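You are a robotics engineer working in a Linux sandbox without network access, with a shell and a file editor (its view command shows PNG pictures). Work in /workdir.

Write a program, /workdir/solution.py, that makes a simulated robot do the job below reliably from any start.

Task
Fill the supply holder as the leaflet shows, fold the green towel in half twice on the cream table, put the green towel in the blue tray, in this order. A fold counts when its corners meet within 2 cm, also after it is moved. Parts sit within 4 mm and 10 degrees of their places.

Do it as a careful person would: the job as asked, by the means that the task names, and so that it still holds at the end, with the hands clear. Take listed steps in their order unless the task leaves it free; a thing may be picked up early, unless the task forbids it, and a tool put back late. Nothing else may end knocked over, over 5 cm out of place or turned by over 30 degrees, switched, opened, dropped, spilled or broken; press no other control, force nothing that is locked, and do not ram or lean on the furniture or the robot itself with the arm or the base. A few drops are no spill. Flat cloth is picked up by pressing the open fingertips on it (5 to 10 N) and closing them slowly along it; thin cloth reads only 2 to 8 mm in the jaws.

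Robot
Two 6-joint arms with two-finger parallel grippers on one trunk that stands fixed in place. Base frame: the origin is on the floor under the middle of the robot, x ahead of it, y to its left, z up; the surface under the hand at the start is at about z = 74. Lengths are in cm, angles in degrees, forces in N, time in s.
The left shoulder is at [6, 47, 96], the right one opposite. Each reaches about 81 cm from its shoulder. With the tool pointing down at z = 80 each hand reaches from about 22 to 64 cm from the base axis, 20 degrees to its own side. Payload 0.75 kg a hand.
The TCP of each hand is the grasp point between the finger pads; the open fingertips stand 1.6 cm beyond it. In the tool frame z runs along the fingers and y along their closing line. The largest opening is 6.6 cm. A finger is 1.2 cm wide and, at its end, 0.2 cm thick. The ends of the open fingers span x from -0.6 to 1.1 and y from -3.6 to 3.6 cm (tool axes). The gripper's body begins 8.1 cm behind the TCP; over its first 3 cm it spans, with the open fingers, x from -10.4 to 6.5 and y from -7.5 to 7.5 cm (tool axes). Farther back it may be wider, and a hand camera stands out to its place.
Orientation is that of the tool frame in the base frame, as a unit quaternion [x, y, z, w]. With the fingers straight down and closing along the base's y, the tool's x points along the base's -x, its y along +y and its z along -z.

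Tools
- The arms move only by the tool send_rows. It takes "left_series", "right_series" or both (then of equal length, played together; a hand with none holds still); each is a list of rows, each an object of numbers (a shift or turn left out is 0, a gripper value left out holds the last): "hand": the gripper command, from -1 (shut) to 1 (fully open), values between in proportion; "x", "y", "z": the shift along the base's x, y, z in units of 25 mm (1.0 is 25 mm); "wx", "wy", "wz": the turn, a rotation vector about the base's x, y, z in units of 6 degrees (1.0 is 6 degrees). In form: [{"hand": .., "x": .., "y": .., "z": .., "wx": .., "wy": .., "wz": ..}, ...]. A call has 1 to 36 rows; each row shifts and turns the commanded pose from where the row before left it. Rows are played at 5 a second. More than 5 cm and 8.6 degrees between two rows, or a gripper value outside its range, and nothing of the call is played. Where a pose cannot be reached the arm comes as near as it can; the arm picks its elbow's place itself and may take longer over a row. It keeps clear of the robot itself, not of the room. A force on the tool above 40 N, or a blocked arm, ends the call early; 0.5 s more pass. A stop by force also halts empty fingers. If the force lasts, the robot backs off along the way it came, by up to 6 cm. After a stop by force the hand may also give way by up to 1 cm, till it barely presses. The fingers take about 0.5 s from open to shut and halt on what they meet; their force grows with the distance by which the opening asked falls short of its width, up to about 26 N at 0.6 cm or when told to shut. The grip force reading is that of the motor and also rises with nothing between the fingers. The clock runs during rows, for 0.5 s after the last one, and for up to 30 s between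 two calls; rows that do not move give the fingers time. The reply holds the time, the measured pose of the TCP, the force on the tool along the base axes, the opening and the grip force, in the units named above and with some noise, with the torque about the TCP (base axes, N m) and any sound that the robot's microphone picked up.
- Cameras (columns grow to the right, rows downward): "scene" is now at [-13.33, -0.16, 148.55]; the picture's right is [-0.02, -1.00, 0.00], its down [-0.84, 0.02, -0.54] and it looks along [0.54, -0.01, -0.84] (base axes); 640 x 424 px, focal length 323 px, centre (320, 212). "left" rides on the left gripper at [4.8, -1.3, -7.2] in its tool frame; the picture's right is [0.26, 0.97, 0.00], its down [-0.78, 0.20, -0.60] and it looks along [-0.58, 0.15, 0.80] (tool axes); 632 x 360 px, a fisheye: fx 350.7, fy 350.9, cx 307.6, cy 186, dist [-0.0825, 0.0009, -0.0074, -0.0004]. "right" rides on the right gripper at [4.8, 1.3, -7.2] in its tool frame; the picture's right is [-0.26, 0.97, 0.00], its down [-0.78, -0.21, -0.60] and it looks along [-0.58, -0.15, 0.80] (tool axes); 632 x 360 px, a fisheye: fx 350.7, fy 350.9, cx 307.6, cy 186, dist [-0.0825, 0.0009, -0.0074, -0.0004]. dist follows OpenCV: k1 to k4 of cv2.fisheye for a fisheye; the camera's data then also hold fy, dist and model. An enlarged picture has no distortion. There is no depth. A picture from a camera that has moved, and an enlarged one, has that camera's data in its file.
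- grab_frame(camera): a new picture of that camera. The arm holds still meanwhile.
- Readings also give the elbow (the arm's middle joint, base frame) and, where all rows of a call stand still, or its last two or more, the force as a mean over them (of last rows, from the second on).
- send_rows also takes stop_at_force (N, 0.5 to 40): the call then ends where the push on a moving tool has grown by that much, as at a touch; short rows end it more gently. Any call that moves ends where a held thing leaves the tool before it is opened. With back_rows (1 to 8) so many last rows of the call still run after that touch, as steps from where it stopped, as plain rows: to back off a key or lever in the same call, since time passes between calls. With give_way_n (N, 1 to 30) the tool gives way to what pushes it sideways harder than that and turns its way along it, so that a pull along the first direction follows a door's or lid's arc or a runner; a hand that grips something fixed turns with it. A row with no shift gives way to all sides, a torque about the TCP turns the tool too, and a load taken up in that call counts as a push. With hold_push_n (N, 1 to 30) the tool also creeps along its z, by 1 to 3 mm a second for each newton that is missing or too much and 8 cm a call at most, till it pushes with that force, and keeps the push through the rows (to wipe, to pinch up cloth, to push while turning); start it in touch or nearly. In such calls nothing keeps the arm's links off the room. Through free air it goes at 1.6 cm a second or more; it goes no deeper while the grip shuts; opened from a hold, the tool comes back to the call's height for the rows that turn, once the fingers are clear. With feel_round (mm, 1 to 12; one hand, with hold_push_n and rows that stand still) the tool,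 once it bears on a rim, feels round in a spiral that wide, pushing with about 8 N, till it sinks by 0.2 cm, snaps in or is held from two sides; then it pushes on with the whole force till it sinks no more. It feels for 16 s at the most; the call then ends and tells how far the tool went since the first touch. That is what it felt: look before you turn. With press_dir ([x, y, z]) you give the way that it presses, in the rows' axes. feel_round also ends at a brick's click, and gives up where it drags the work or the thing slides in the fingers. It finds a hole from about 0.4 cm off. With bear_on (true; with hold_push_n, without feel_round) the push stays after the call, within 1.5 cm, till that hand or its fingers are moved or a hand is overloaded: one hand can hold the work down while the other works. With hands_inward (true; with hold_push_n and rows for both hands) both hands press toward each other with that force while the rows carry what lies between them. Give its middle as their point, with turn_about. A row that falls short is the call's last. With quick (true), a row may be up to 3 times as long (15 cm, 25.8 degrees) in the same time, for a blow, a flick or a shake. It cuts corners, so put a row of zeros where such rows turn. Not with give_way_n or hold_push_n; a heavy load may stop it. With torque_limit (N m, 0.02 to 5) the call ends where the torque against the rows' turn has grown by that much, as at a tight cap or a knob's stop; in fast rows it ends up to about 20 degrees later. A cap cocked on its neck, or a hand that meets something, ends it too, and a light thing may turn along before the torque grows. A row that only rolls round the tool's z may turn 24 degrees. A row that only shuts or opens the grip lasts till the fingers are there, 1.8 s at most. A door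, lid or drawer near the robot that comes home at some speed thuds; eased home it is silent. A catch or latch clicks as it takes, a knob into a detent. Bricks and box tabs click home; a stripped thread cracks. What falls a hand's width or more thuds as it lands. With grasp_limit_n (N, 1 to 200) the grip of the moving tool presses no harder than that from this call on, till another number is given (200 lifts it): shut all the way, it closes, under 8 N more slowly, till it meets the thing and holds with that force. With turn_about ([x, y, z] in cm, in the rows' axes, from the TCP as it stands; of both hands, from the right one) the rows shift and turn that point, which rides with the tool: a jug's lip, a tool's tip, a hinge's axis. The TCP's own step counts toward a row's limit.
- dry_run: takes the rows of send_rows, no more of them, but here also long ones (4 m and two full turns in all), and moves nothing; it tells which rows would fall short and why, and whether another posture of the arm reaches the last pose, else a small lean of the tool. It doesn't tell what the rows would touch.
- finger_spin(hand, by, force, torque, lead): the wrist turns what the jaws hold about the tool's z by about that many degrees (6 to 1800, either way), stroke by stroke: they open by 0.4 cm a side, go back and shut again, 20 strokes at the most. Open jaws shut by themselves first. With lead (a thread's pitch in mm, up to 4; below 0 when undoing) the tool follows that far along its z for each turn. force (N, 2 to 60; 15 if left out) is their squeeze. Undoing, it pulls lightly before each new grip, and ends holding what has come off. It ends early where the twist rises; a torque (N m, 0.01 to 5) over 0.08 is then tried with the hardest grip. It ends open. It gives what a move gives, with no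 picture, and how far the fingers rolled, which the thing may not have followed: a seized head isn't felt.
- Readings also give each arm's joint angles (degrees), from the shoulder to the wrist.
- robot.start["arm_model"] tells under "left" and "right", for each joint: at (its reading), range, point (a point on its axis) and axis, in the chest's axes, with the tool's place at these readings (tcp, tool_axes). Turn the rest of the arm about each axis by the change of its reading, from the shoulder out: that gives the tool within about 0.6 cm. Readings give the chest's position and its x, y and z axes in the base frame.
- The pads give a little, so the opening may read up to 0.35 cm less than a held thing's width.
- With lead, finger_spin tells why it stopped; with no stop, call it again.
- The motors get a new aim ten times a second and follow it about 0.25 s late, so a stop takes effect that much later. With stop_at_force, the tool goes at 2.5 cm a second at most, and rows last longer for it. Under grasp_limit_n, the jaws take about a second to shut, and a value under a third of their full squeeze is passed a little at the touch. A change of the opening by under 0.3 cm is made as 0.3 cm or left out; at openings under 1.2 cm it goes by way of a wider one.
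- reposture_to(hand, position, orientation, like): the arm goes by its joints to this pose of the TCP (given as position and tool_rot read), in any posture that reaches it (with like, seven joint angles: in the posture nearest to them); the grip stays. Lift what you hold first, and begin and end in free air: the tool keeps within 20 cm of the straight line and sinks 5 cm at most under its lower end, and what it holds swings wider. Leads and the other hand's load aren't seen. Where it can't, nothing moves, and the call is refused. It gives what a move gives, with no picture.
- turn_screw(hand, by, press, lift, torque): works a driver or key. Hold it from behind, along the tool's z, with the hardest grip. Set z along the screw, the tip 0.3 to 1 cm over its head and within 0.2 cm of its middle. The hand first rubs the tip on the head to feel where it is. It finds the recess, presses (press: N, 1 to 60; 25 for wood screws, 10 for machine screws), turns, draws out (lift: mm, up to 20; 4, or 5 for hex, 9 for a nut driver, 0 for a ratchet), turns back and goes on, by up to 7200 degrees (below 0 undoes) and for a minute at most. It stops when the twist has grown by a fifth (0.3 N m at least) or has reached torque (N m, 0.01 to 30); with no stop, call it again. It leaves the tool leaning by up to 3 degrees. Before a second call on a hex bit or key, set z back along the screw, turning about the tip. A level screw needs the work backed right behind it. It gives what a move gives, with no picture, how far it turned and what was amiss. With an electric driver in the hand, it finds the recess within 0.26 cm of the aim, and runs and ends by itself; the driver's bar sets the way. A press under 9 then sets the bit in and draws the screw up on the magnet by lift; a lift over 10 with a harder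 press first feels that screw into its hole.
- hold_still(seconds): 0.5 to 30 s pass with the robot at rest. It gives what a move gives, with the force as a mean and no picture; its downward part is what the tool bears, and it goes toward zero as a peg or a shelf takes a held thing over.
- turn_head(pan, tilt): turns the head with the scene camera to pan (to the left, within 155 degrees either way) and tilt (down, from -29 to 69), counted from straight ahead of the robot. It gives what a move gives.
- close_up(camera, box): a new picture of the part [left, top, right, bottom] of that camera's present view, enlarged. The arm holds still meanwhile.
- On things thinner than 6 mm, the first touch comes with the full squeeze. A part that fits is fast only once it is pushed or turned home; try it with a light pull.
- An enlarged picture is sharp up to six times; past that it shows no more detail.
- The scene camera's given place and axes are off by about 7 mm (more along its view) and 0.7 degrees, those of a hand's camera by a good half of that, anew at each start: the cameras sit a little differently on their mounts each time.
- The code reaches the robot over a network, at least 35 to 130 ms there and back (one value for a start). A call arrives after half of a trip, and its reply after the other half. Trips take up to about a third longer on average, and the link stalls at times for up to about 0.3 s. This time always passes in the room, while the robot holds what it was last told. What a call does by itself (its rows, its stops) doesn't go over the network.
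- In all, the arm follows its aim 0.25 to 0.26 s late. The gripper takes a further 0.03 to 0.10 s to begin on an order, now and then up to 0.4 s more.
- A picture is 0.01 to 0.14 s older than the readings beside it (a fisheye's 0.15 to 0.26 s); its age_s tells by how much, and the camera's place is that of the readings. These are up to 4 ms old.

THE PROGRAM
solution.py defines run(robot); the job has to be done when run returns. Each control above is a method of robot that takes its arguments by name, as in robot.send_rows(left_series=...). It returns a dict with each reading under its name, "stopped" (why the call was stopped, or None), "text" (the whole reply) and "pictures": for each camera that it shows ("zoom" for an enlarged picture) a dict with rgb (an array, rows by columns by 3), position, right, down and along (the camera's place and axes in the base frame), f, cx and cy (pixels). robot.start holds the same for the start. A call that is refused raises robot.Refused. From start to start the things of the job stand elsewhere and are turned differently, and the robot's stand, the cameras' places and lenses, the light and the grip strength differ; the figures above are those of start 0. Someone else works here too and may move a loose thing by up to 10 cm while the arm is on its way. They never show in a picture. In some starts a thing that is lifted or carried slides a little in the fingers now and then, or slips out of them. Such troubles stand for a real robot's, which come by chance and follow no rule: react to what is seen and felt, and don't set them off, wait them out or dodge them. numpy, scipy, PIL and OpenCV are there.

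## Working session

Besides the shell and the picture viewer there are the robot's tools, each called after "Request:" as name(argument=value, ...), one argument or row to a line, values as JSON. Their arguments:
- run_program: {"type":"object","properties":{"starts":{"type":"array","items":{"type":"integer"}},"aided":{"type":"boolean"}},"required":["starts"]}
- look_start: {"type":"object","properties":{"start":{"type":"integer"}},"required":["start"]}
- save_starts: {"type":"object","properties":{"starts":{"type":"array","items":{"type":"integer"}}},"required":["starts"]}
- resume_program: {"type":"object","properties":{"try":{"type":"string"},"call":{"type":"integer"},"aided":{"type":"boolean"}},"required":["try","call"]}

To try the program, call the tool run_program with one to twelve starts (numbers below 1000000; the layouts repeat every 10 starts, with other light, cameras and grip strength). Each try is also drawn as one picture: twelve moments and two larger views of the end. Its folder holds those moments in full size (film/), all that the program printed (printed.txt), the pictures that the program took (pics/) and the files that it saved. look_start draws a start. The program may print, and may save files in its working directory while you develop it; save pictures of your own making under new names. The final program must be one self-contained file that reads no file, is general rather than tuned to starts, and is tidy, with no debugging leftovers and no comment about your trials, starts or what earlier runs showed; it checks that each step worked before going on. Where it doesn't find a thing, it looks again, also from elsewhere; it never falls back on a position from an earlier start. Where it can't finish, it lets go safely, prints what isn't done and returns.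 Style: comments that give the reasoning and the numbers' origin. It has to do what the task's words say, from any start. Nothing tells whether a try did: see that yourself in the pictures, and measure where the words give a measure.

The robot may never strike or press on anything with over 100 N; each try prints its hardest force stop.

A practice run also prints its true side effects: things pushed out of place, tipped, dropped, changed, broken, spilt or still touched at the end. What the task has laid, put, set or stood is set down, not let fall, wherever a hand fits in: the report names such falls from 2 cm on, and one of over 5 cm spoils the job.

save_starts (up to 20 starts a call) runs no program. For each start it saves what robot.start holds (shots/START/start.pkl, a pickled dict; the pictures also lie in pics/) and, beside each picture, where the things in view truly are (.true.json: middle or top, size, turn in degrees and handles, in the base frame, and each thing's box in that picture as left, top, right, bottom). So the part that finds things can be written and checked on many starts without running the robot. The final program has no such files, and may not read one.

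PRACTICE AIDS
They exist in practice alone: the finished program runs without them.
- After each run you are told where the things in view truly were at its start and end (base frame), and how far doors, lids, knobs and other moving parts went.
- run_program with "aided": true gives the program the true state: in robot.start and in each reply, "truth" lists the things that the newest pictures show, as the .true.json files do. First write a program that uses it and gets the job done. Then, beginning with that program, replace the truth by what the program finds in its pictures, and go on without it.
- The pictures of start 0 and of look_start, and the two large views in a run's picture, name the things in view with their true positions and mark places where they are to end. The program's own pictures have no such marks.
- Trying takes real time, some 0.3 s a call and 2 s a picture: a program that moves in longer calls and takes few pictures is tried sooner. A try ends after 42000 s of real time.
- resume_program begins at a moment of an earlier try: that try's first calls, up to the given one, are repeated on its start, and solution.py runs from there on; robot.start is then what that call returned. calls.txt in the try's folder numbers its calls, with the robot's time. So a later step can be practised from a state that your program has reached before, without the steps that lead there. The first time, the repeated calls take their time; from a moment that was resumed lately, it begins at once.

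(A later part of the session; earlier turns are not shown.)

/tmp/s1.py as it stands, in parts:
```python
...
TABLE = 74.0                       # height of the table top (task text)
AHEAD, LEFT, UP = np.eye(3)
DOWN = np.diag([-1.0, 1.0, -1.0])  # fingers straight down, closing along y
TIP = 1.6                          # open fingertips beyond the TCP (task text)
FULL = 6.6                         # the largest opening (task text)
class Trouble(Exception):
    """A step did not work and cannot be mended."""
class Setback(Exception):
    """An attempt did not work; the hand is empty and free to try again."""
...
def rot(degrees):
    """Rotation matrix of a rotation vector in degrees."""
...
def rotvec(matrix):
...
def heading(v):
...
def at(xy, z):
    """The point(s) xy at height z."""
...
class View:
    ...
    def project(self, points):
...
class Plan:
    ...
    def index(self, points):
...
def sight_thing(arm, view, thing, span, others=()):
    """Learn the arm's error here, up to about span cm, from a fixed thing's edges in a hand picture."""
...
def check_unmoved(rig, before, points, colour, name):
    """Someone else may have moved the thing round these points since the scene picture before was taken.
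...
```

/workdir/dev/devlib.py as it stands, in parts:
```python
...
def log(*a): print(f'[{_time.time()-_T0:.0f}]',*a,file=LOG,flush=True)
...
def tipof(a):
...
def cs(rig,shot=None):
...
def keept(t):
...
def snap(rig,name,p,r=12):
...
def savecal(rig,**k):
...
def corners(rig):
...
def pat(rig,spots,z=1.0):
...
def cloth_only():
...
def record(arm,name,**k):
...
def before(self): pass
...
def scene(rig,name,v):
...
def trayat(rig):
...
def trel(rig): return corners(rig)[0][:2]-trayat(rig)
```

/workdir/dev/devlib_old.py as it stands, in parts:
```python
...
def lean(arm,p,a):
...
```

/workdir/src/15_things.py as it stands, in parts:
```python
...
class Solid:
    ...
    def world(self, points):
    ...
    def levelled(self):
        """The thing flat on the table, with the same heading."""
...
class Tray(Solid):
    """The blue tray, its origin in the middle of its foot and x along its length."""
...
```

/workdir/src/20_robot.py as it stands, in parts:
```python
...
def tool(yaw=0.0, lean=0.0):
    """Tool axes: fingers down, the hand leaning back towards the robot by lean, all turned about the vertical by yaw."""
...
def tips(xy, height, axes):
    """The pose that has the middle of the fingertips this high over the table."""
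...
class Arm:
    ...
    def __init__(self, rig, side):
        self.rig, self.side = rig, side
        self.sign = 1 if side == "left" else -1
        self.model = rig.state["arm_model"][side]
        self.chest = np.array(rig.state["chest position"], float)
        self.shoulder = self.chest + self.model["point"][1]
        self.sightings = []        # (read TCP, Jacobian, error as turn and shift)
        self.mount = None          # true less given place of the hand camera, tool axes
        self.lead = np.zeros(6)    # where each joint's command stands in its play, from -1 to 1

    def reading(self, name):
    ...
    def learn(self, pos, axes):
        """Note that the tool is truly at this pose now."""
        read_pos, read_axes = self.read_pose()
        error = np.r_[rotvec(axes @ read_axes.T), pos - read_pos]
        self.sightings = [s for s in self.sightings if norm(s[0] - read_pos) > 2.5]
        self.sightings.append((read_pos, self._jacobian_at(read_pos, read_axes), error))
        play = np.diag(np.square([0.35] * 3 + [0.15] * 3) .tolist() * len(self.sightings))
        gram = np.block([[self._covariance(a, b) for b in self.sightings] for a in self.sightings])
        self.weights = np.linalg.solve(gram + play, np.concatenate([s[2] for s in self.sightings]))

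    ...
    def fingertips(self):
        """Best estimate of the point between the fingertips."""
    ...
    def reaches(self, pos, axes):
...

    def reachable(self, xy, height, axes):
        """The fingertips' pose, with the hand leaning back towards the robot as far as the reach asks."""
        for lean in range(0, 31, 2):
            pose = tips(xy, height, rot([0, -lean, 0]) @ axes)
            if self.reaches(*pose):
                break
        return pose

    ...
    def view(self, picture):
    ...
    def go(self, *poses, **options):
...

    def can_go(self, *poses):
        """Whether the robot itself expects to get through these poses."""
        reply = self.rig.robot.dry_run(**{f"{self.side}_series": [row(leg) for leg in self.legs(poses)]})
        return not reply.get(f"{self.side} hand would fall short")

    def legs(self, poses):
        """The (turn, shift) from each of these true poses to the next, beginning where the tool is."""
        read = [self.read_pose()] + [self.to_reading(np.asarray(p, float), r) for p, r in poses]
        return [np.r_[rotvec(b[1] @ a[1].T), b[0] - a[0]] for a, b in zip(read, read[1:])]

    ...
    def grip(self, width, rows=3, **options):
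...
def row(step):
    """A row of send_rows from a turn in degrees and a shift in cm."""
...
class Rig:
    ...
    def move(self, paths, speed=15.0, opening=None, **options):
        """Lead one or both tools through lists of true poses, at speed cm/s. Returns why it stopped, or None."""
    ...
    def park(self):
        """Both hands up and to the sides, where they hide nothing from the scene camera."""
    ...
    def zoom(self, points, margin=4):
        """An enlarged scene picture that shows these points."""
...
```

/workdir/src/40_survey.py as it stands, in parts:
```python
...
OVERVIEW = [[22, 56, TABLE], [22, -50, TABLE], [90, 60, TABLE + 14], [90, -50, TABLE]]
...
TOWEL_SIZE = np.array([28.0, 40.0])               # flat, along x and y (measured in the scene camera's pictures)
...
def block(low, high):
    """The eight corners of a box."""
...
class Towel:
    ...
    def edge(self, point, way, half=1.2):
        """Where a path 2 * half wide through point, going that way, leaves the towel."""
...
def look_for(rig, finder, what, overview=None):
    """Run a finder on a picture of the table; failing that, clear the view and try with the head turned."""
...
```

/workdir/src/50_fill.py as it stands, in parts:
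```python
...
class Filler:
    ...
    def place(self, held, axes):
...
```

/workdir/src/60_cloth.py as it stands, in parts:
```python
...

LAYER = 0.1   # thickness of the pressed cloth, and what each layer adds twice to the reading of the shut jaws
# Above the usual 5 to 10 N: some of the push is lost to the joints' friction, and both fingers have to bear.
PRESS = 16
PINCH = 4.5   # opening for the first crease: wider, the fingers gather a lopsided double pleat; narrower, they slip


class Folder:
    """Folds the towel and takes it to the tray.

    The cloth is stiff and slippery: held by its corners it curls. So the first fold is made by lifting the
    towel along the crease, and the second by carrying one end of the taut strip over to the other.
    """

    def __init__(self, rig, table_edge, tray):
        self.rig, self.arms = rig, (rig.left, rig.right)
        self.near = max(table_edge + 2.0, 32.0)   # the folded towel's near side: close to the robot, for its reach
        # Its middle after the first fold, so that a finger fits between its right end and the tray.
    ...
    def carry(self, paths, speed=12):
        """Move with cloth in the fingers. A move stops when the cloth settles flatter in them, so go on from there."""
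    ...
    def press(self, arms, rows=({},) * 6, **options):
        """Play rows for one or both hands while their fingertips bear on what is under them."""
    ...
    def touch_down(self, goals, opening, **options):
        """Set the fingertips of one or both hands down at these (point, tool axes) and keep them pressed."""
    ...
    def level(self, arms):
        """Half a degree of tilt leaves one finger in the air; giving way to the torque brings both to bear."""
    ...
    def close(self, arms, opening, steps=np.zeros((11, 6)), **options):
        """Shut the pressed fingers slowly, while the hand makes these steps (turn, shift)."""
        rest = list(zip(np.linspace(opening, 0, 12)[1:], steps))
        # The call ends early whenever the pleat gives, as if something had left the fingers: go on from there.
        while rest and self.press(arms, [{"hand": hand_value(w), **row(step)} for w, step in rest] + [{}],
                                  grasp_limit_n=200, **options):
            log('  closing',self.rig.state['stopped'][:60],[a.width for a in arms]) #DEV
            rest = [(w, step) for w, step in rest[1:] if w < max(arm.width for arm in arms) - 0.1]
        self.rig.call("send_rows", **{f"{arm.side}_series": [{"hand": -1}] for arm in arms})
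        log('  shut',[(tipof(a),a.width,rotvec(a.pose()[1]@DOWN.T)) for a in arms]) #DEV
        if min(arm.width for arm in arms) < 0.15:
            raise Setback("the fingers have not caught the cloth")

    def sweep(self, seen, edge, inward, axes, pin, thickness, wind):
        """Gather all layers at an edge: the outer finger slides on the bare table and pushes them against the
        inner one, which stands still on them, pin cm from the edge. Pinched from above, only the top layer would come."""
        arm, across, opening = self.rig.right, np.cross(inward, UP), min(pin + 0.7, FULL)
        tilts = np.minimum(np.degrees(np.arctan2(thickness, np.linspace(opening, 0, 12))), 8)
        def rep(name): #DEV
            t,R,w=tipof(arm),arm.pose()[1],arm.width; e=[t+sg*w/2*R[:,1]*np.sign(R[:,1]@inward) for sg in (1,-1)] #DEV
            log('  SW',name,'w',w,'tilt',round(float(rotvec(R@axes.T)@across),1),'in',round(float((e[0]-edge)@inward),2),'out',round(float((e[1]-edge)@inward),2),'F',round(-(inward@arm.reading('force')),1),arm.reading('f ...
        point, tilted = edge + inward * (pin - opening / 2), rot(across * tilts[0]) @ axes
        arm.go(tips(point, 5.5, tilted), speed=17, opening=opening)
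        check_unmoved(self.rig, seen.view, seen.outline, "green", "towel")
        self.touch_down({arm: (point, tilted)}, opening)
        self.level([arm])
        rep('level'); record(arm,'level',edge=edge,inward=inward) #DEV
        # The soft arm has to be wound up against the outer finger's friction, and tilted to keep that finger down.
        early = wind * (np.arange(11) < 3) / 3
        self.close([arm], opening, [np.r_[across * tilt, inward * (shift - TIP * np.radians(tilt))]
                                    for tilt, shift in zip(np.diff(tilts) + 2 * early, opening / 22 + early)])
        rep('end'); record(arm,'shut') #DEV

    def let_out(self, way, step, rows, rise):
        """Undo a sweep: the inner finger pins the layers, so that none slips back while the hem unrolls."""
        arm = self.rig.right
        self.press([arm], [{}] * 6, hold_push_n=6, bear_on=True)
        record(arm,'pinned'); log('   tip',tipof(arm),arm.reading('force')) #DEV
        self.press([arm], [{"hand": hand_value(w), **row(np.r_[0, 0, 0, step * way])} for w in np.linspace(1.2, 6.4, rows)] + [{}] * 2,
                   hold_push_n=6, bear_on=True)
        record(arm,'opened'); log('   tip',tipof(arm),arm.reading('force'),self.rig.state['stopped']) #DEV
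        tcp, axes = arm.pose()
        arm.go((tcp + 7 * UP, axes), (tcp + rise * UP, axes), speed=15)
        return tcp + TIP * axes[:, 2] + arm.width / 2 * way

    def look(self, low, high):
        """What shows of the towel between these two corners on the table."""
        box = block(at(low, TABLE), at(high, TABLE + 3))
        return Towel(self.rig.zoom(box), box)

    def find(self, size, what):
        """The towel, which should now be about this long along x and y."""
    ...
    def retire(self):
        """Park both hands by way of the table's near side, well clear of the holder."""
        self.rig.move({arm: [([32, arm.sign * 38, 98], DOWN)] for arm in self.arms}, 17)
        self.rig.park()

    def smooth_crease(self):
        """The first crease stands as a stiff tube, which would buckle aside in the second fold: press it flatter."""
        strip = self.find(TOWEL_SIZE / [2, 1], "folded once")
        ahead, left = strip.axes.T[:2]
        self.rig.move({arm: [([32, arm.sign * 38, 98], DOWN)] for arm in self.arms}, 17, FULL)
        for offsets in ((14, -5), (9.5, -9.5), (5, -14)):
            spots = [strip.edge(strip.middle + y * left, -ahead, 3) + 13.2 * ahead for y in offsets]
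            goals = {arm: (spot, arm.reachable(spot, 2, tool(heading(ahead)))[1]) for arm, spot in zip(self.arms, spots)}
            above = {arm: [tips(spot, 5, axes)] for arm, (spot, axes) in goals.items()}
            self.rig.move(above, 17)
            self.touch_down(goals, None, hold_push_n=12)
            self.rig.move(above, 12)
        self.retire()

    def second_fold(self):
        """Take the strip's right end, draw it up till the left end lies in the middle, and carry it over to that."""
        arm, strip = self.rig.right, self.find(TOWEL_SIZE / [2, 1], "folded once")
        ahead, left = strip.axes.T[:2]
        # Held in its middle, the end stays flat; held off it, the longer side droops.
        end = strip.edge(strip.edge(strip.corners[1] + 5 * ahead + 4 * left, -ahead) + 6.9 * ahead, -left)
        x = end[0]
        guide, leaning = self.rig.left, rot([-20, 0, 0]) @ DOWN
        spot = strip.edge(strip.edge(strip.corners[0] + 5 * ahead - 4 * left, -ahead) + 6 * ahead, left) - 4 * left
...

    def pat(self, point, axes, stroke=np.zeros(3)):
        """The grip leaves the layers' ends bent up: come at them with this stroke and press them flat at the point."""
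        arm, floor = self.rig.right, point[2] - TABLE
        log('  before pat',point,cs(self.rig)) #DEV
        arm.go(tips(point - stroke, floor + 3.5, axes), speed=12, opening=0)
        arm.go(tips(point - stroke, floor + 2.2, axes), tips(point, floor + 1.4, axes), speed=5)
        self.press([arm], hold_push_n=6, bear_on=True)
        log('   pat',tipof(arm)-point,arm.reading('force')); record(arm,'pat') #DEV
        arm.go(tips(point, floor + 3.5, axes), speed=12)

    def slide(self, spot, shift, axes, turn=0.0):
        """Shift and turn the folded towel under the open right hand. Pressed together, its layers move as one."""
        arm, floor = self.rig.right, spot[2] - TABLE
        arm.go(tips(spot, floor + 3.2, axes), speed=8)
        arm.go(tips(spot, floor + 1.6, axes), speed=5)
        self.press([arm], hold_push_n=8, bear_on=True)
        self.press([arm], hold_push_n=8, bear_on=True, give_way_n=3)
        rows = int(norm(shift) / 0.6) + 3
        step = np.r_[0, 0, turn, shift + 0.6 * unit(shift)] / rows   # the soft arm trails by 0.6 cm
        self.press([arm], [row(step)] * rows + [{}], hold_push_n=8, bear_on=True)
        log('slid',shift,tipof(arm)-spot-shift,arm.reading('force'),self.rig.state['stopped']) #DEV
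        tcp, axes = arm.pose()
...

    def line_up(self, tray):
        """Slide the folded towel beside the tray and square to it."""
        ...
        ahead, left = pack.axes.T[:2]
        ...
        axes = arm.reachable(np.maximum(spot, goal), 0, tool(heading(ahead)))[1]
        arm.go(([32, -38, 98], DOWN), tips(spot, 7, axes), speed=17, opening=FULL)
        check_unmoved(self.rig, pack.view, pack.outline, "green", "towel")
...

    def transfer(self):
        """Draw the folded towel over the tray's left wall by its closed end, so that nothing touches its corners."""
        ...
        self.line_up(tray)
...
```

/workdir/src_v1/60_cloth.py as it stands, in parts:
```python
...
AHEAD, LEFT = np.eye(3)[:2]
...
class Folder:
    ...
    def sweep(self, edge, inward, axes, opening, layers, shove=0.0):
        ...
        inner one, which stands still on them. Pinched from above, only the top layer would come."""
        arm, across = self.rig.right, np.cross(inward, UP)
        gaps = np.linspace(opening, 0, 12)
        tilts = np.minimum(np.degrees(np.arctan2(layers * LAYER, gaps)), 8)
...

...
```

```bash
cd /workdir; cp src/60_cloth.py dev/cloth_086.py; cp src/20_robot.py dev/robot_086.py; cp src/50_fill.py dev/fill_086.py
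python3 - <<'EOF'
s=open('src/60_cloth.py').read()
def rep(a,b,n=1):
    global s
    assert s.count(a)>=1,a
    if n==1: assert s.count(a)==1,(s.count(a),a)
    s=s.replace(a,b)
rep('''LAYER = 0.1   # thickness of the pressed cloth, and what each layer adds twice to the reading of the shut jaws
''','')
rep('''narrower, they slip
''','''narrower, they slip
EMPTY = 0.15  # shut jaws that read less hold nothing: thin cloth reads 0.2 cm or more (task text)
''')
rep('''        if min(arm.width for arm in arms) < 0.15:
            raise Setback("the fingers have not caught the cloth")
''','''        self.check_held(arms)

    @staticmethod
    def check_held(arms):
        if min(arm.width for arm in arms) < EMPTY:
            raise Setback("the towel is not in the fingers")
''')
rep('''    def sweep(self, seen, edge, inward, axes, pin, thickness, wind):''','''    def sweep(self, seen, edge, inward, axes, pin, opening, thickness, wind):''')
rep('''        arm, across, opening = self.rig.right, np.cross(inward, UP), min(pin + 0.7, FULL)
''','''        arm, across = self.rig.right, np.cross(inward, UP)
''')
rep('''self.rig.move({arm: [([32, arm.sign * 38, 98], DOWN)] for arm in self.arms}, 17)''','''self.rig.move({arm: [arm.ready] for arm in self.arms}, 17)''')
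rep('''self.rig.move({arm: [([32, arm.sign * 38, 98], DOWN)] for arm in self.arms}, 17, FULL)''','''self.rig.move({arm: [arm.ready] for arm in self.arms}, 17, FULL)''')
i=s.index('    def second_fold(self):'); j=s.index('    def pat(self')
s=s[:i]+'''    def raise_end(self, strip):
        """Take the strip's right end and draw it up till the left end lies in front of the robot, where the
        right hand reaches it. Returns the strip's x and the hand's axes."""
        guide, arm = self.arms
        ahead, left = strip.axes.T[:2]
        # The strip is 13.8 cm wide. Held in its middle, the end stays flat; held off it, the longer side droops.
        end = strip.edge(strip.edge(strip.corners[1] + 5 * ahead + 4 * left, -ahead) + 6.9 * ahead, -left)
        # A left fingertip rides on the other end, or its two layers would shift on each other as they are dragged.
        spot = strip.edge(strip.edge(strip.corners[0] + 5 * ahead - 4 * left, -ahead) + 6 * ahead, left) - 4 * left
        x = (spot[0] + 0.9 + end[0]) / 2
        # The lean that the far end of the fold needs is kept from the start, so that the held end stays level.
        back = rot([0, -arm.lean_for((x, 0.5), 0.5, DOWN), 0])
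        pin = 5.05   # with less the lower layer slips out; with more the strip creases lengthwise
        self.rig.move({hand: [hand.ready] for hand in self.arms}, 17)
        self.sweep(strip, end, left, back @ tool(heading(ahead)), pin, opening=6.0, thickness=0.11, wind=0.15)
        guide.go(tips(spot, 12, SLANTED), tips(spot, 5, SLANTED), speed=17, opening=0)
        self.touch_down({guide: (spot, SLANTED)}, None, hold_push_n=6)
        log('  guide',tipof(guide)-spot,guide.reading('force'),'back',rotvec(back)) #DEV
        height, length = guide.fingertips()[2] - TABLE, spot[1] - end[1] - 5.3
        # The guide's y, the held end's height, the length that the hanging curve takes up, and the hand's lean.
        path = ((12.5, 7, 3.5, -10), (3.5, 13, 5.8, -20), (-4, 17, 7.6, -15))
        self.carry({arm: [arm.reachable((x, y - length + less), z, leaning(lean) @ back @ DOWN) for y, z, less, lean in path],
                    guide: [tips((x - 0.9, y), height, SLANTED) for y, *_ in path]}, speed=9)
        log('  guided',tipof(guide),guide.reading('force')) #DEV
        guide.go(tips((x, -4), 5, SLANTED), tips((x - 3, 10), 14, SLANTED), guide.ready, speed=17)
        snap(self.rig,'HUNG',np.array([x,-15,TABLE+4]),17) #DEV
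        self.check_held([arm])
        return x, back @ DOWN

    def second_fold(self):
        """Raise the strip's right end, carry it over to the left end as that is seen to lie, and lay it on it."""
        arm = self.rig.right
        x, axes = self.raise_end(self.find(TOWEL_SIZE / [2, 1], "folded once"))
        region = (x - 13, -8), (x + 12, 8)
        tail = self.look(*region)
        log('dragged',0,cs(self.rig)); log('  seen',tail.corners[:,:2].ravel()); keept(tail) #DEV
        side = [tail.edge(tail.corners[0] + 5 * AHEAD - back * LEFT, -AHEAD, 0.5) for back in (1.5, 7)]
        turn = np.clip(heading(side[0] - side[1]) - 91, -12, 12)   # the towel's own edge runs a degree askew
        ahead, left = rot([0, 0, turn]).T[:2]
        # The held end lands 0.6 cm beyond the hand's line, and more the more the drag has turned the tail.
        end = tail.edge(side[0] + (6.3 - 0.03 * turn) * ahead, left)
        log('  turn',round(turn,1),'end',end) #DEV

        def over(short, z, lean):
            return arm.reachable(end - short * left, z, rot([0, 0, turn]) @ leaning(lean) @ axes)

        self.carry({arm: [over(19.3, 17, 0), over(12.3, 11, 10), over(6.9, 5.5, 10)]})   # an arc that keeps the strip just slack
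        self.carry({arm: [over(3.6, 1.5, -2)]}, speed=8)   # the gathered hem unrolls over these last centimetres
        log('  down',tipof(arm)-end); scene(self.rig,'down',self.rig.zoom(end+block([-9,-14,0],[10,4,3]))) #DEV
        self.let_out(left)
        arm.go(over(22, 14, 0), speed=17, opening=0)
        snap(self.rig,'LET',end-8*LEFT,14) #DEV
        point = at(self.look(*region).corners[0] + 1.3 * ahead - 1.8 * left, TABLE)
        self.pat(point, DOWN, 7 * left)
        self.rig.park()

'''+s[j:]
rep('''    def let_out(self, way, step, rows, rise):''','''    def let_out(self, way):''')
rep('''**row(np.r_[0, 0, 0, step * way])} for w in np.linspace(1.2, 6.4, rows)] + [{}] * 2,
                   hold_push_n=6, bear_on=True)''','''**row(np.r_[0, 0, 0, 0.5 * way])} for w in np.linspace(1.2, 6.4, 6)] + [{}] * 2,
                   hold_push_n=6, bear_on=True)   # the hand moves as fast as that finger opens the other way''')
rep('''(tcp + rise * UP, axes), speed=15)
        return tcp + TIP * axes[:, 2] + arm.width / 2 * way
''','''(tcp + 14 * UP, axes), speed=15)
''')
i=s.index('    def pat(self'); j=s.index('    def slide(self')
s=s[:i]+'''    def pat(self, point, axes, stroke):
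        """A grip leaves the layers' ends bent up: brush over them with this stroke and press them flat at the point."""
        arm, floor = self.rig.right, point[2] - TABLE
        log('  before pat',point,cs(self.rig)) #DEV
        arm.go(*(tips(point - stroke, floor + z, axes) for z in (9, 4)), speed=17, opening=0)
        arm.go(tips(point - stroke, floor + 2.3, axes), tips(point, floor + 1.4, axes), speed=5)
        self.press([arm], hold_push_n=6, bear_on=True)
        log('   pat',tipof(arm)-point,arm.reading('force')); record(arm,'pat') #DEV
        arm.go(tips(point, floor + 9, axes), speed=12)

'''+s[j:]
rep('''arm.go(([32, -38, 98], DOWN), tips(spot, 7, axes), speed=17, opening=FULL)''','''arm.go(arm.ready, tips(spot, 7, axes), speed=17, opening=FULL)''')
i=s.index('    def transfer(self):')
s=s[:i]+'''    def sight_tray(self, tray):
        """Learn the right arm's error over the tray."""
        arm, square = self.rig.right, tool(heading(tray.axes[:, 0]))
        high, low = (arm.reachable(tray.world([-3, -4, 0]), z, square) for z in (15, 8))
        for pose in (high, low):
            arm.go(pose, speed=17)
            sight_thing(arm, arm.look(), tray, 1.2)
        arm.go(high, ([32, -42, 98], DOWN), speed=17)

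    def draw_in(self, tray):
        """Draw the folded towel over the tray's left wall by its closed end, so that nothing grips its corners."""
        (guide, arm), pack = self.arms, self.find(TOWEL_SIZE / 2, "folded twice")
        ahead, left = pack.axes.T[:2]
        # Gathering the closed end would draw the top layer back, were its corner not held down meanwhile.
        spot = pack.corners[0] + 1.8 * ahead - 2.2 * left
        slanted = guide.reachable(spot, 0, SLANTED)[1]
        guide.go(guide.ready, tips(spot, 12, slanted), tips(spot - left, 5, slanted), speed=17, opening=0)
        self.touch_down({guide: (spot, slanted)}, None, hold_push_n=8)
        end, pin = pack.edge(pack.middle + 0.3 * ahead, -left), 4.6
        along, start = tray.local(end + pin * left)[:2]
        # The way in the tray's axes: y, height and lean. Leaning towards the corners, the hand pays out the top
        # layer, which the wall takes up; leaning the other way at the end, it stands the crease against the far wall.
        lift = [(start, 2.5, 12), (start - 1, 5.5, 29), (start - 3, 8, 43), (10, 8, 48)]
        drag, lay = [(5, 6.5, 48), (-8.3, 6, 48)], [(-9, 5.5, 10), (-9.8, 4.8, -25)]
        square = tool(heading(tray.axes[:, 0]))

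        def over(y, z, lean):
            return tips(tray.world([along, y, 0]), z, leaning(lean) @ rot([0, -back, 0]) @ square)

        for back in range(0, 30, 2):   # the same lean for reach throughout keeps the held end level
            if all(arm.reaches(*over(*point)) for point in lift):
                break
        log('  back',back,along,start) #DEV
        self.sweep(pack, end, left, rot([0, -back, 0]) @ tool(heading(ahead)), pin, opening=5.3, thickness=0.5, wind=0.2)
        along = tray.local(arm.fingertips())[0]
        if arm.width > 0.45:   # more than the crease itself is gathered, which shortens the top layer: let the rest out
            arm.go(over(start - 0.2, 1.6, 8), speed=5)
            arm.grip(1.7)
            arm.go(over(start - 0.6, 2.2, 8), speed=5)
            arm.grip(0)
            log('  jiggled',arm.width) #DEV
        guide.go(tips(spot, 5, slanted), tips(spot + 10 * LEFT, 14, slanted), guide.ready, speed=17)
        snap(self.rig,'freed',pack.middle,15) #DEV
        self.carry({arm: [over(*point) for point in lift]}, speed=8)
        snap(self.rig,'lifted',tray.pos+20*LEFT,17) #DEV
        self.check_held([arm])
        self.carry({arm: [over(*point) for point in drag]}, speed=10)
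        snap(self.rig,'in',tray.pos,17) #DEV
        self.carry({arm: [over(*point) for point in lay]}, speed=6)
        arm.grip(2.5)
        arm.go(over(-13, 11, -25), ([32, -50, 100], DOWN), speed=14, opening=FULL)
        snap(self.rig,'dropped',tray.pos,15) #DEV

    def settle(self, tray):
        """Slide the towel till its corners lie 1 cm from the tray's left wall, and pat the top one down."""
        arm, square = self.rig.right, tool(heading(tray.axes[:, 0]))
        ahead, left = tray.axes.T[:2]
        pack = look_for(self.rig, find_towel, "the towel")
        outline = tray.local(pack.outline)
        end = outline[:, 1].max()
        shift = np.clip(Tray.HALF[1] - Tray.WALL - 1 - end, -6, 6)
        log('  gap',shift+1,trel(self.rig)) #DEV
        if abs(shift) > 0.6:   # the open hand has to stay 7 cm from that wall
            spot = tray.world([outline[outline[:, 1] > end - 7, 0].min() + 6, min(end - 6, 2.7), Tray.FLOOR])
            axes = arm.reachable(spot + (abs(shift) + 1) * left, 0, square)[1]
            arm.go(tips(spot, 10, axes), speed=17)
            self.slide(spot, shift * left, axes)
            snap(self.rig,'drawn',tray.pos,15) #DEV
            pack = look_for(self.rig, find_towel, "the towel")
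        point = at(pack.corners[0] + 1.5 * ahead - 2.3 * left, TABLE + Tray.FLOOR)
        local = tray.local(point); log('  patpoint',local,tray.local(corners(self.rig)[2])) #DEV
        if np.all(np.abs(tray.local(point)[:2]) < Tray.HALF - 2.3):   # never pat down on a wall
            self.pat(point, arm.reachable(point, 1, square)[1], 1.5 * left)
        self.rig.park()

    def transfer(self):
        """Put the folded towel in the tray, and see that it lies there."""
        overview = self.rig.zoom(OVERVIEW)
        tray = look_for(self.rig, find_tray, "the tray", overview).levelled()
        rim = tray.world(block(at(-Tray.HALF, 0), at(Tray.HALF + [3, 0], 0)))   # its far wall hides 3 cm of table
        savecal(self.rig,edge=self.near-2); before(self); t0=trayat(self.rig) #DEV
        self.line_up(tray)
        self.sight_tray(tray)
        check_unmoved(self.rig, overview, rim, "blue", "tray")
        self.draw_in(tray)
        self.settle(tray)
        scene(self.rig,'end',self.rig.zoom(tray.world(block([-14,-11,0],[14,11,4])))); snap(self.rig,'END',tray.pos,15); log('TRAY',trayat(self.rig)-t0,trel(self.rig)) #DEV

    def check_stowed(self):
        """The crease may stand 2.5 cm over the tray's wall, so the outlines are compared as the camera sees them."""
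        tray = look_for(self.rig, find_tray, "the tray").levelled()
        towel = look_for(self.rig, find_towel, "the towel")
        room = tray.world(block(at(-Tray.HALF - 0.5, 0), at(Tray.HALF + 0.5, Tray.HEIGHT + 2.5)))
        hull = cv2.convexHull(towel.view.project(room).astype(np.float32))
        inside = [cv2.pointPolygonTest(hull, uv, False) >= 0 for uv in towel.view.project(towel.outline).tolist()]
        log('STOWED',np.mean(inside),towel.size) #DEV
        if np.mean(inside) < 0.95:
            raise Trouble("the towel does not lie within the tray")
'''
rep('''

class Folder:''','''

def leaning(degrees):
    """The turn that leans a hand to the left."""
    return rot([-degrees, 0, 0])


SLANTED = leaning(20) @ DOWN   # the left hand leans away from the right one when both work on the towel


class Folder:''')
open('src/60_cloth.py','w').write(s)

s=open('src/20_robot.py').read()
i=s.index('    def reachable(self'); j=s.index('    def look(self')
s=s[:i]+'''    def lean_for(self, xy, height, axes):
        """How far the hand has to lean back towards the robot for its fingertips to reach this place."""
        return next((lean for lean in range(0, 30, 2) if self.reaches(*tips(xy, height, rot([0, -lean, 0]) @ axes))), 30)

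    def reachable(self, xy, height, axes):
        """The fingertips' pose, with as much of that lean as the reach asks."""
        return tips(xy, height, rot([0, -self.lean_for(xy, height, axes), 0]) @ axes)

'''+s[j:]
i=s.index('    def can_go(self'); j=s.index('    def legs(self')
s=s[:i]+s[j:]
rep('''        self.sightings = []        # (read''','''        self.ready = [32, self.sign * 38, 98], DOWN   # on the robot's side of the things, and over them
        self.sightings = []        # (read''')
rep("np.square([0.35] * 3 + [0.15] * 3) .tolist() * len(self.sightings))","np.square(([0.35] * 3 + [0.15] * 3) * len(self.sightings)))")
open('src/20_robot.py','w').write(s)
EOF
grep -n "can_go\|P\[" src/*.py; echo "P={}" >> dev/devlib.py
cat > dev/exp55.py <<'EOF'
_run=run
def run(robot):
    cloth_only(); log('VAR',{})
    _run(robot)
EOF
./build.sh dev/exp55.py && python3 dev/mock.py
```

```text
All done.
mock ok, calls 146
```

Request:
run_program(
  starts=[390,391,392,393,394,395,396,397,398,399,407,417],
  aided=true,
)

```text
start 390: the program ran to its end; ended at 269 s after 194 calls; force stops 0; side effects: none; picture: runs/090_start390/film.png
truly, at the start (base frame, cm): green wire spool middle [43.4, 43.1, 75.5], turned -92.0 degrees; red wire spool middle [40.3, 54.5, 75.5], turned -176.0 degrees; black wire spool middle [36.3, 27.5, 75.5], turned -26.0 degrees; glue bottle middle [49.8, 50.3, 77.9], turned -51.0 degrees; blue fuse jar middle [36.3, 34.7, 76.1], turned -118.0 degrees; yellow grease pot middle [34.6, 42.6, 75.6], turned 12.0 degrees; green towel middle [42.1, 2.2, 74.1], its own corners [[26.1, 21.8, 74.1], [29.5, -18.2, 74.1], [57.2, -16.9, 74.1], [53.8, 23.0, 74.1]], 100% lying open; cream table top [60.0, 1.5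, 74.0], turned -90.0 degrees; towel tray top [45.0, -33.0, 74.4], turned -90.0 degrees; blue tray middle [45.0, -33.0, 75.7], turned -90.0 degrees; leaflet middle [75.4, 29.7, 87.3], turned -102.0 degrees
truly, at the end (base frame, cm): green wire spool middle [43.4, 43.1, 75.5], turned -92.0 degrees; red wire spool middle [40.3, 54.5, 75.5], turned -176.0 degrees; black wire spool middle [36.3, 27.5, 75.5], turned -26.0 degrees; glue bottle middle [49.8, 50.3, 77.9], turned -51.0 degrees; blue fuse jar middle [36.3, 34.7, 76.1], turned -118.0 degrees; yellow grease pot middle [34.6, 42.6, 75.6], turned 12.0 degrees; green towel middle [42.6, -33.9, 75.1], its own corners [[36.6, -24.6, 74.5], [37.1, -24.8, 74.8], [37.3, -24.7, 75.4], [36.4, -26.2, 74.5]], 22% lying open; cream table top [60.0, 1.5, 74.0], turned -90.0 degrees; towel tray top [45.0, -33.0, 74.4], turned -90.0 degrees; blue tray middle [45.0, -33.0, 75.7], turned -90.0 degrees
All done.

start 391: the program ran to its end; ended at 238 s after 184 calls; force stops 0; side effects: none; picture: runs/090_start391/film.png
truly, at the start (base frame, cm): green wire spool middle [42.2, 47.9, 75.5], turned -106.0 degrees; red wire spool middle [43.5, 39.5, 75.5], turned 169.0 degrees; black wire spool middle [41.1, 29.8, 75.5], turned 156.0 degrees; glue bottle middle [32.7, 34.9, 77.9], turned -107.0 degrees; blue fuse jar middle [29.2, 43.0, 76.1], turned 176.0 degrees; yellow grease pot middle [32.2, 53.2, 75.6], turned 138.0 degrees; green towel middle [50.4, 0.6, 74.1], its own corners [[35.0, 20.6, 74.1], [37.2, -19.4, 74.1], [64.9, -19.0, 74.1], [62.7, 21.1, 74.1]], 100% lying open; cream table top [60.0, 1.5, 74.0], turned -90.0 degrees; towel tray top [45.0, -33.0, 74.4], turned -90.0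 degrees; blue tray middle [45.0, -33.0, 75.7], turned -90.0 degrees
truly, at the end (base frame, cm): green wire spool middle [42.2, 47.9, 75.5], turned -106.0 degrees; red wire spool middle [43.5, 39.5, 75.5], turned 169.0 degrees; black wire spool middle [41.1, 29.8, 75.5], turned 156.0 degrees; glue bottle middle [32.7, 34.9, 77.9], turned -107.0 degrees; blue fuse jar middle [29.2, 43.0, 76.1], turned 176.0 degrees; yellow grease pot middle [32.2, 53.2, 75.6], turned 138.0 degrees; green towel middle [42.8, -35.1, 75.2], its own corners [[37.4, -24.3, 74.5], [37.7, -24.7, 74.8], [37.1, -26.6, 75.5], [37.3, -25.9, 74.5]], 24% lying open; cream table top [60.0, 1.5, 74.0], turned -90.0 degrees; towel tray top [45.0, -33.0, 74.4], turned -90.0 degrees; blue tray middle [45.0, -33.0, 75.7], turned -90.0 degrees
All done.

start 392: the program ran to its end; ended at 258 s after 196 calls; force stops 1, the hardest at 40 N; side effects: none; picture: runs/090_start392/film.png
truly, at the start (base frame, cm): green wire spool middle [55.9, 51.4, 75.5], turned 69.0 degrees; red wire spool middle [49.5, 28.3, 75.5], turned -66.0 degrees; black wire spool middle [38.4, 42.5, 75.5], turned -151.0 degrees; glue bottle middle [38.4, 33.8, 77.9], turned 65.0 degrees; blue fuse jar middle [33.7, 53.8, 76.1], turned 80.0 degrees; yellow grease pot middle [43.2, 53.1, 75.6], turned -28.0 degrees; green towel middle [51.9, 0.5, 74.1], its own corners [[34.6, 18.9, 74.1], [40.8, -20.8, 74.1], [68.3, -17.5, 74.1], [62.1, 22.1, 74.1]], 100% lying open; cream table top [65.0, 1.5, 74.0], turned -90.0 degrees; towel tray top [50.0, -33.0, 74.4], turned -90.0 degrees; blue tray middle [50.0, -33.0, 75.7], turned -90.0 degrees
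truly, at the end (base frame, cm): green wire spool middle [55.9, 51.4, 75.5], turned 69.0 degrees; red wire spool middle [49.5, 28.3, 75.5], turned -66.0 degrees; black wire spool middle [38.4, 42.5, 75.5], turned -151.0 degrees; glue bottle middle [38.4, 33.8, 77.9], turned 65.0 degrees; blue fuse jar middle [33.7, 53.8, 76.1], turned 80.0 degrees; yellow grease pot middle [43.2, 53.1, 75.6], turned -28.0 degrees; green towel middle [47.7, -34.9, 75.1], its own corners [[42.0, -24.2, 74.7], [42.7, -24.9, 74.8], [42.4, -25.7, 75.2], [42.4, -25.1, 74.5]], 24% lying open; cream table top [65.0, 1.5, 74.0], turned -90.0 degrees; towel tray top [50.0, -33.0, 74.4], turned -90.0 degrees
All done.

start 393: the program ran to its end; ended at 262 s after 194 calls; force stops 0; side effects: none; picture: runs/090_start393/film.png
truly, at the start (base frame, cm): green wire spool middle [32.6, 54.3, 75.5], turned -175.0 degrees; red wire spool middle [37.7, 35.2, 75.5], turned -91.0 degrees; black wire spool middle [39.2, 27.9, 75.5], turned 89.0 degrees; glue bottle middle [47.2, 51.1, 77.9], turned -42.0 degrees; blue fuse jar middle [44.4, 42.1, 76.1], turned -132.0 degrees; yellow grease pot middle [30.3, 42.2, 75.6], turned -99.0 degrees; green towel middle [46.2, -1.3, 74.1], its own corners [[30.3, 18.4, 74.1], [33.5, -21.6, 74.1], [61.2, -20.5, 74.1], [58.0, 19.5, 74.1]], 100% lying open; cream table top [60.0, 1.5, 74.0], turned -90.0 degrees; towel tray top [45.0, -33.0, 74.4], turned -90.0 degrees; blue tray middle [45.0, -33.0, 75.7], turned -90.0 degrees
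truly, at the end (base frame, cm): green wire spool middle [32.6, 54.3, 75.5], turned -175.0 degrees; red wire spool middle [37.7, 35.2, 75.5], turned -91.0 degrees; black wire spool middle [39.2, 27.9, 75.5], turned 89.0 degrees; glue bottle middle [47.2, 51.1, 77.9], turned -42.0 degrees; blue fuse jar middle [44.4, 42.1, 76.1], turned -132.0 degrees; yellow grease pot middle [30.3, 42.2, 75.6], turned -99.0 degrees; green towel middle [42.9, -35.0, 75.1], its own corners [[37.2, -24.9, 74.6], [37.2, -24.9, 74.8], [37.3, -24.9, 75.3], [37.2, -26.4, 74.5]], 24% lying open; cream table top [60.0, 1.5, 74.0], turned -90.0 degrees; towel tray top [45.0, -33.0, 74.4], turned -90.0 degrees; blue tray middle [45.0, -33.0, 75.7], turned -90.0 degrees
All done.

start 394: the program ran to its end; ended at 249 s after 194 calls; force stops 0; side effects: none; picture: runs/090_start394/film.png
truly, at the start (base frame, cm): green wire spool middle [44.1, 29.9, 75.5], turned 84.0 degrees; red wire spool middle [34.8, 27.6, 75.5], turned 148.0 degrees; black wire spool middle [34.0, 43.8, 75.5], turned 72.0 degrees; glue bottle middle [42.9, 53.7, 77.9], turned -149.0 degrees; blue fuse jar middle [55.1, 51.4, 76.1], turned 86.0 degrees; yellow grease pot middle [30.4, 36.1, 75.6], turned 148.0 degrees; green towel middle [47.6, -1.1, 74.1], its own corners [[31.8, 18.6, 74.1], [34.8, -21.4, 74.1], [62.5, -20.4, 74.1], [59.5, 19.6, 74.1]], 100% lying open; cream table top [60.0, 1.5, 74.0], turned -90.0 degrees; towel tray top [45.0, -33.0, 74.4], turned -90.0 degrees; blue tray middle [45.0, -33.0, 75.7], turned -90.0 degrees
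truly, at the end (base frame, cm): green wire spool middle [44.1, 29.9, 75.5], turned 84.0 degrees; red wire spool middle [34.8, 27.6, 75.5], turned 148.0 degrees; black wire spool middle [34.0, 43.8, 75.5], turned 72.0 degrees; glue bottle middle [42.9, 53.7, 77.9], turned -149.0 degrees; blue fuse jar middle [55.1, 51.4, 76.1], turned 86.0 degrees; yellow grease pot middle [30.4, 36.1, 75.6], turned 148.0 degrees; green towel middle [42.9, -35.0, 75.1], its own corners [[37.4, -24.5, 74.6], [37.2, -25.1, 74.9], [36.8, -25.9, 75.2], [37.4, -25.9, 74.5]], 24% lying open; cream table top [60.0, 1.5, 74.0], turned -90.0 degrees; towel tray top [45.0, -33.0, 74.4], turned -90.0 degrees; blue tray middle [45.0, -33.0, 75.7], turned -90.0 degrees
All done.

start 395: the program ran to its end; ended at 262 s after 195 calls; force stops 0; side effects: none; picture: runs/090_start395/film.png
truly, at the start (base frame, cm): green wire spool middle [48.8, 53.8, 75.5], turned -96.0 degrees; red wire spool middle [43.6, 30.4, 75.5], turned 112.0 degrees; black wire spool middle [36.6, 29.2, 75.5], turned -179.0 degrees; glue bottle middle [39.0, 47.2, 77.9], turned -130.0 degrees; blue fuse jar middle [27.7, 30.0, 76.1], turned -71.0 degrees; yellow grease pot middle [38.2, 39.0, 75.6], turned 31.0 degrees; green towel middle [50.7, 0.0, 74.1], its own corners [[35.8, 20.4, 74.1], [37.0, -19.7, 74.1], [64.7, -19.9, 74.1], [63.5, 20.2, 74.1]], 100% lying open; cream table top [60.0, 1.5, 74.0], turned -90.0 degrees; towel tray top [45.0, -33.0, 74.4], turned -90.0 degrees; blue tray middle [45.0, -33.0, 75.7], turned -90.0 degrees; leaflet middle [80.8, 35.4, 87.3], turned -95.0 degrees
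truly, at the end (base frame, cm): green wire spool middle [48.8, 53.8, 75.5], turned -96.0 degrees; red wire spool middle [43.6, 30.4, 75.5], turned 112.0 degrees; black wire spool middle [36.6, 29.2, 75.5], turned -179.0 degrees; glue bottle middle [39.0, 47.2, 77.9], turned -130.0 degrees; blue fuse jar middle [27.7, 30.0, 76.1], turned -71.0 degrees; yellow grease pot middle [38.2, 39.0, 75.6], turned 31.0 degrees; green towel middle [42.5, -34.4, 75.1], its own corners [[36.3, -24.5, 74.7], [36.3, -25.0, 74.9], [36.3, -24.8, 75.2], [36.4, -25.5, 74.5]], 25% lying open; cream table top [60.0, 1.5, 74.0], turned -90.0 degrees; towel tray top [45.0, -33.0, 74.4], turned -90.0 degrees; blue tray middle [45.0, -33.0, 75.7], turned -90.0 degrees
All done.

start 396: the program ran to its end; ended at 256 s after 194 calls; force stops 0; side effects: none; picture: runs/090_start396/film.png
truly, at the start (base frame, cm): green wire spool middle [37.6, 50.0, 75.5], turned 9.0 degrees; red wire spool middle [33.7, 41.1, 75.5], turned 110.0 degrees; black wire spool middle [39.0, 30.3, 75.5], turned -22.0 degrees; glue bottle middle [30.3, 33.9, 77.9], turned 122.0 degrees; blue fuse jar middle [26.6, 51.7, 76.1], turned -160.0 degrees; yellow grease pot middle [26.2, 41.6, 75.6], turned 119.0 degrees; green towel middle [43.9, 1.6, 74.1], its own corners [[30.1, 22.7, 74.1], [29.3, -17.4, 74.1], [57.0, -19.0, 74.1], [57.8, 21.1, 74.1]], 100% lying open; cream table top [55.0, 1.5, 74.0], turned -90.0 degrees; towel tray top [40.0, -33.0, 74.4], turned -90.0 degrees; blue tray middle [40.0, -33.0, 75.7], turned -90.0 degrees
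truly, at the end (base frame, cm): green wire spool middle [37.6, 50.0, 75.5], turned 9.0 degrees; red wire spool middle [33.7, 41.1, 75.5], turned 110.0 degrees; black wire spool middle [39.0, 30.3, 75.5], turned -22.0 degrees; glue bottle middle [30.3, 33.9, 77.9], turned 122.0 degrees; blue fuse jar middle [26.6, 51.7, 76.1], turned -160.0 degrees; yellow grease pot middle [26.2, 41.6, 75.6], turned 119.0 degrees; green towel middle [42.0, -34.8, 75.1], its own corners [[36.7, -24.2, 74.6], [36.8, -24.9, 74.8], [36.5, -25.4, 75.2], [36.7, -25.1, 74.5]], 24% lying open; cream table top [55.0, 1.5, 74.0], turned -90.0 degrees; towel tray top [40.0, -33.0, 74.4], turned -90.0 degrees; blue tray middle [40.0, -33.0, 75.7], turned -90.0 degrees
All done.

start 397: the program ran to its end; ended at 270 s after 195 calls; force stops 0; side effects: none; picture: runs/090_start397/film.png
truly, at the start (base frame, cm): green wire spool middle [46.6, 47.4, 75.5], turned 171.0 degrees; red wire spool middle [42.5, 29.0, 75.5], turned -100.0 degrees; black wire spool middle [51.5, 30.7, 75.5], turned -166.0 degrees; glue bottle middle [49.1, 37.0, 77.9], turned -175.0 degrees; blue fuse jar middle [42.7, 37.4, 76.1], turned 32.0 degrees; yellow grease pot middle [62.8, 51.9, 75.6], turned 32.0 degrees; green towel middle [52.9, -1.1, 74.1], its own corners [[37.3, 18.7, 74.1], [40.0, -21.3, 74.1], [67.6, -20.5, 74.1], [65.0, 19.5, 74.1]], 100% lying open; cream table top [70.0, 1.5, 74.0], turned -90.0 degrees; towel tray top [55.0, -33.0, 74.4], turned -90.0 degrees; blue tray middle [55.0, -33.0, 75.7], turned -90.0 degrees
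truly, at the end (base frame, cm): green wire spool middle [46.6, 47.4, 75.5], turned 171.0 degrees; red wire spool middle [42.5, 29.0, 75.5], turned -100.0 degrees; black wire spool middle [51.5, 30.7, 75.5], turned -166.0 degrees; glue bottle middle [49.1, 37.0, 77.9], turned -175.0 degrees; blue fuse jar middle [42.7, 37.4, 76.1], turned 32.0 degrees; yellow grease pot middle [62.8, 51.9, 75.6], turned 32.0 degrees; green towel middle [53.1, -35.0, 75.3], its own corners [[48.2, -24.8, 74.6], [47.8, -26.3, 74.8], [47.6, -26.3, 75.1], [48.1, -26.4, 74.5]], 22% lying open; cream table top [70.0, 1.5, 74.0], turned -90.0 degrees; towel tray top [55.0, -33.0, 74.4], turned -90.0 degrees
All done.

start 398: the program ran to its end; ended at 253 s after 194 calls; force stops 0; side effects: none; picture: runs/090_start398/film.png
truly, at the start (base frame, cm): green wire spool middle [39.7, 51.2, 75.5], turned 84.0 degrees; red wire spool middle [38.2, 42.1, 75.5], turned 133.0 degrees; black wire spool middle [41.4, 32.9, 75.5], turned 86.0 degrees; glue bottle middle [31.3, 30.3, 77.9], turned 83.0 degrees; blue fuse jar middle [29.2, 47.0, 76.1], turned -40.0 degrees; yellow grease pot middle [50.6, 53.5, 75.6], turned 106.0 degrees; green towel middle [48.8, 1.0, 74.1], its own corners [[30.9, 18.8, 74.1], [38.3, -20.6, 74.1], [65.7, -16.5, 74.1], [58.3, 22.9, 74.1]], 100% lying open; cream table top [60.0, 1.5, 74.0], turned -90.0 degrees; towel tray top [45.0, -33.0, 74.4], turned -90.0 degrees; blue tray middle [45.0, -33.0, 75.7], turned -90.0 degrees; leaflet middle [74.4, 31.2, 87.3], turned -90.0 degrees
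truly, at the end (base frame, cm): green wire spool middle [39.7, 51.2, 75.5], turned 84.0 degrees; red wire spool middle [38.2, 42.1, 75.5], turned 133.0 degrees; black wire spool middle [41.4, 32.9, 75.5], turned 86.0 degrees; glue bottle middle [31.3, 30.3, 77.9], turned 83.0 degrees; blue fuse jar middle [29.2, 47.0, 76.1], turned -40.0 degrees; yellow grease pot middle [50.6, 53.5, 75.6], turned 106.0 degrees; green towel middle [42.7, -33.8, 75.3], its own corners [[36.7, -24.5, 74.7], [36.6, -25.0, 74.9], [36.0, -25.7, 75.0], [37.4, -25.7, 74.5]], 22% lying open; cream table top [60.0, 1.5, 74.0], turned -90.0 degrees; towel tray top [45.0, -33.0, 74.4], turned -90.0 degrees; blue tray middle [45.0, -33.0, 75.7], turned -90.0 degrees
All done.

start 399: the program ran to its end; ended at 256 s after 195 calls; force stops 0; side effects: none; picture: runs/090_start399/film.png
truly, at the start (base frame, cm): green wire spool middle [34.6, 45.2, 75.5], turned -155.0 degrees; red wire spool middle [45.6, 41.2, 75.5], turned 103.0 degrees; black wire spool middle [43.0, 30.4, 75.5], turned 171.0 degrees; glue bottle middle [30.0, 38.4, 77.9], turned 22.0 degrees; blue fuse jar middle [39.7, 55.9, 76.1], turned 141.0 degrees; yellow grease pot middle [34.3, 28.7, 75.6], turned -28.0 degrees; green towel middle [44.9, -0.4, 74.1], its own corners [[27.9, 18.3, 74.1], [33.4, -21.4, 74.1], [60.9, -18.7, 74.1], [55.5, 21.0, 74.1]], 100% lying open; cream table top [60.0, 1.5, 74.0], turned -90.0 degrees; towel tray top [45.0, -33.0, 74.4], turned -90.0 degrees
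truly, at the end (base frame, cm): green wire spool middle [34.6, 45.2, 75.5], turned -155.0 degrees; red wire spool middle [45.6, 41.2, 75.5], turned 103.0 degrees; black wire spool middle [43.0, 30.4, 75.5], turned 171.0 degrees; glue bottle middle [30.0, 38.4, 77.9], turned 22.0 degrees; blue fuse jar middle [39.7, 55.9, 76.1], turned 141.0 degrees; yellow grease pot middle [34.3, 28.7, 75.6], turned -28.0 degrees; green towel middle [43.2, -34.7, 75.1], its own corners [[37.6, -24.5, 74.6], [37.3, -24.8, 74.8], [37.1, -25.0, 75.5], [37.5, -25.8, 74.5]], 25% lying open; cream table top [60.0, 1.5, 74.0], turned -90.0 degrees; towel tray top [45.0, -33.0, 74.4], turned -90.0 degrees; blue tray middle [45.0, -33.0, 75.7], turned -90.0 degrees
All done.

start 407: the program ran to its end; ended at 246 s after 184 calls; force stops 0; side effects: none; picture: runs/090_start407/film.png
truly, at the start (base frame, cm): green wire spool middle [46.6, 47.4, 75.5], turned 171.0 degrees; red wire spool middle [42.5, 29.0, 75.5], turned -100.0 degrees; black wire spool middle [51.5, 30.7, 75.5], turned -166.0 degrees; glue bottle middle [49.1, 37.0, 77.9], turned -175.0 degrees; blue fuse jar middle [42.7, 37.4, 76.1], turned 32.0 degrees; yellow grease pot middle [62.8, 51.9, 75.6], turned 32.0 degrees; green towel middle [52.9, -1.1, 74.1], its own corners [[37.3, 18.7, 74.1], [40.0, -21.3, 74.1], [67.6, -20.5, 74.1], [65.0, 19.5, 74.1]], 100% lying open; cream table top [70.0, 1.5, 74.0], turned -90.0 degrees; towel tray top [55.0, -33.0, 74.4], turned -90.0 degrees; blue tray middle [55.0, -33.0, 75.7], turned -90.0 degrees
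truly, at the end (base frame, cm): green wire spool middle [46.6, 47.4, 75.5], turned 171.0 degrees; red wire spool middle [42.5, 29.0, 75.5], turned -100.0 degrees; black wire spool middle [51.5, 30.7, 75.5], turned -166.0 degrees; glue bottle middle [49.1, 37.0, 77.9], turned -175.0 degrees; blue fuse jar middle [42.7, 37.4, 76.1], turned 32.0 degrees; yellow grease pot middle [62.8, 51.9, 75.6], turned 32.0 degrees; green towel middle [52.4, -35.1, 75.1], its own corners [[46.6, -24.7, 74.5], [46.5, -25.3, 74.9], [45.8, -27.0, 75.5], [46.5, -26.2, 74.5]], 24% lying open; cream table top [70.0, 1.5, 74.0], turned -90.0 degrees; towel tray top [55.0, -33.0, 74.4], turned -90.0 degrees
All done.

start 417: the program ran to its end; ended at 253 s after 196 calls; force stops 1, the hardest at 44 N; side effects: none; picture: runs/090_start417/film.png
truly, at the start (base frame, cm): green wire spool middle [46.6, 47.4, 75.5], turned 171.0 degrees; red wire spool middle [42.5, 29.0, 75.5], turned -100.0 degrees; black wire spool middle [51.5, 30.7, 75.5], turned -166.0 degrees; glue bottle middle [49.1, 37.0, 77.9], turned -175.0 degrees; blue fuse jar middle [42.7, 37.4, 76.1], turned 32.0 degrees; yellow grease pot middle [62.8, 51.9, 75.6], turned 32.0 degrees; green towel middle [52.9, -1.1, 74.1], its own corners [[37.3, 18.7, 74.1], [40.0, -21.3, 74.1], [67.6, -20.5, 74.1], [65.0, 19.5, 74.1]], 100% lying open; cream table top [70.0, 1.5, 74.0], turned -90.0 degrees; towel tray top [55.0, -33.0, 74.4], turned -90.0 degrees
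truly, at the end (base frame, cm): green wire spool middle [46.6, 47.4, 75.5], turned 171.0 degrees; red wire spool middle [42.5, 29.0, 75.5], turned -100.0 degrees; black wire spool middle [51.5, 30.7, 75.5], turned -166.0 degrees; glue bottle middle [49.1, 37.0, 77.9], turned -175.0 degrees; blue fuse jar middle [42.7, 37.4, 76.1], turned 32.0 degrees; yellow grease pot middle [62.8, 51.9, 75.6], turned 32.0 degrees; green towel middle [53.5, -35.5, 75.2], its own corners [[48.0, -25.3, 74.5], [48.5, -25.3, 74.7], [48.2, -25.6, 75.3], [47.5, -27.6, 74.5]], 23% lying open; cream table top [70.0, 1.5, 74.0], turned -90.0 degrees; towel tray top [55.0, -33.0, 74.4], turned -90.0 degrees
All done.
```

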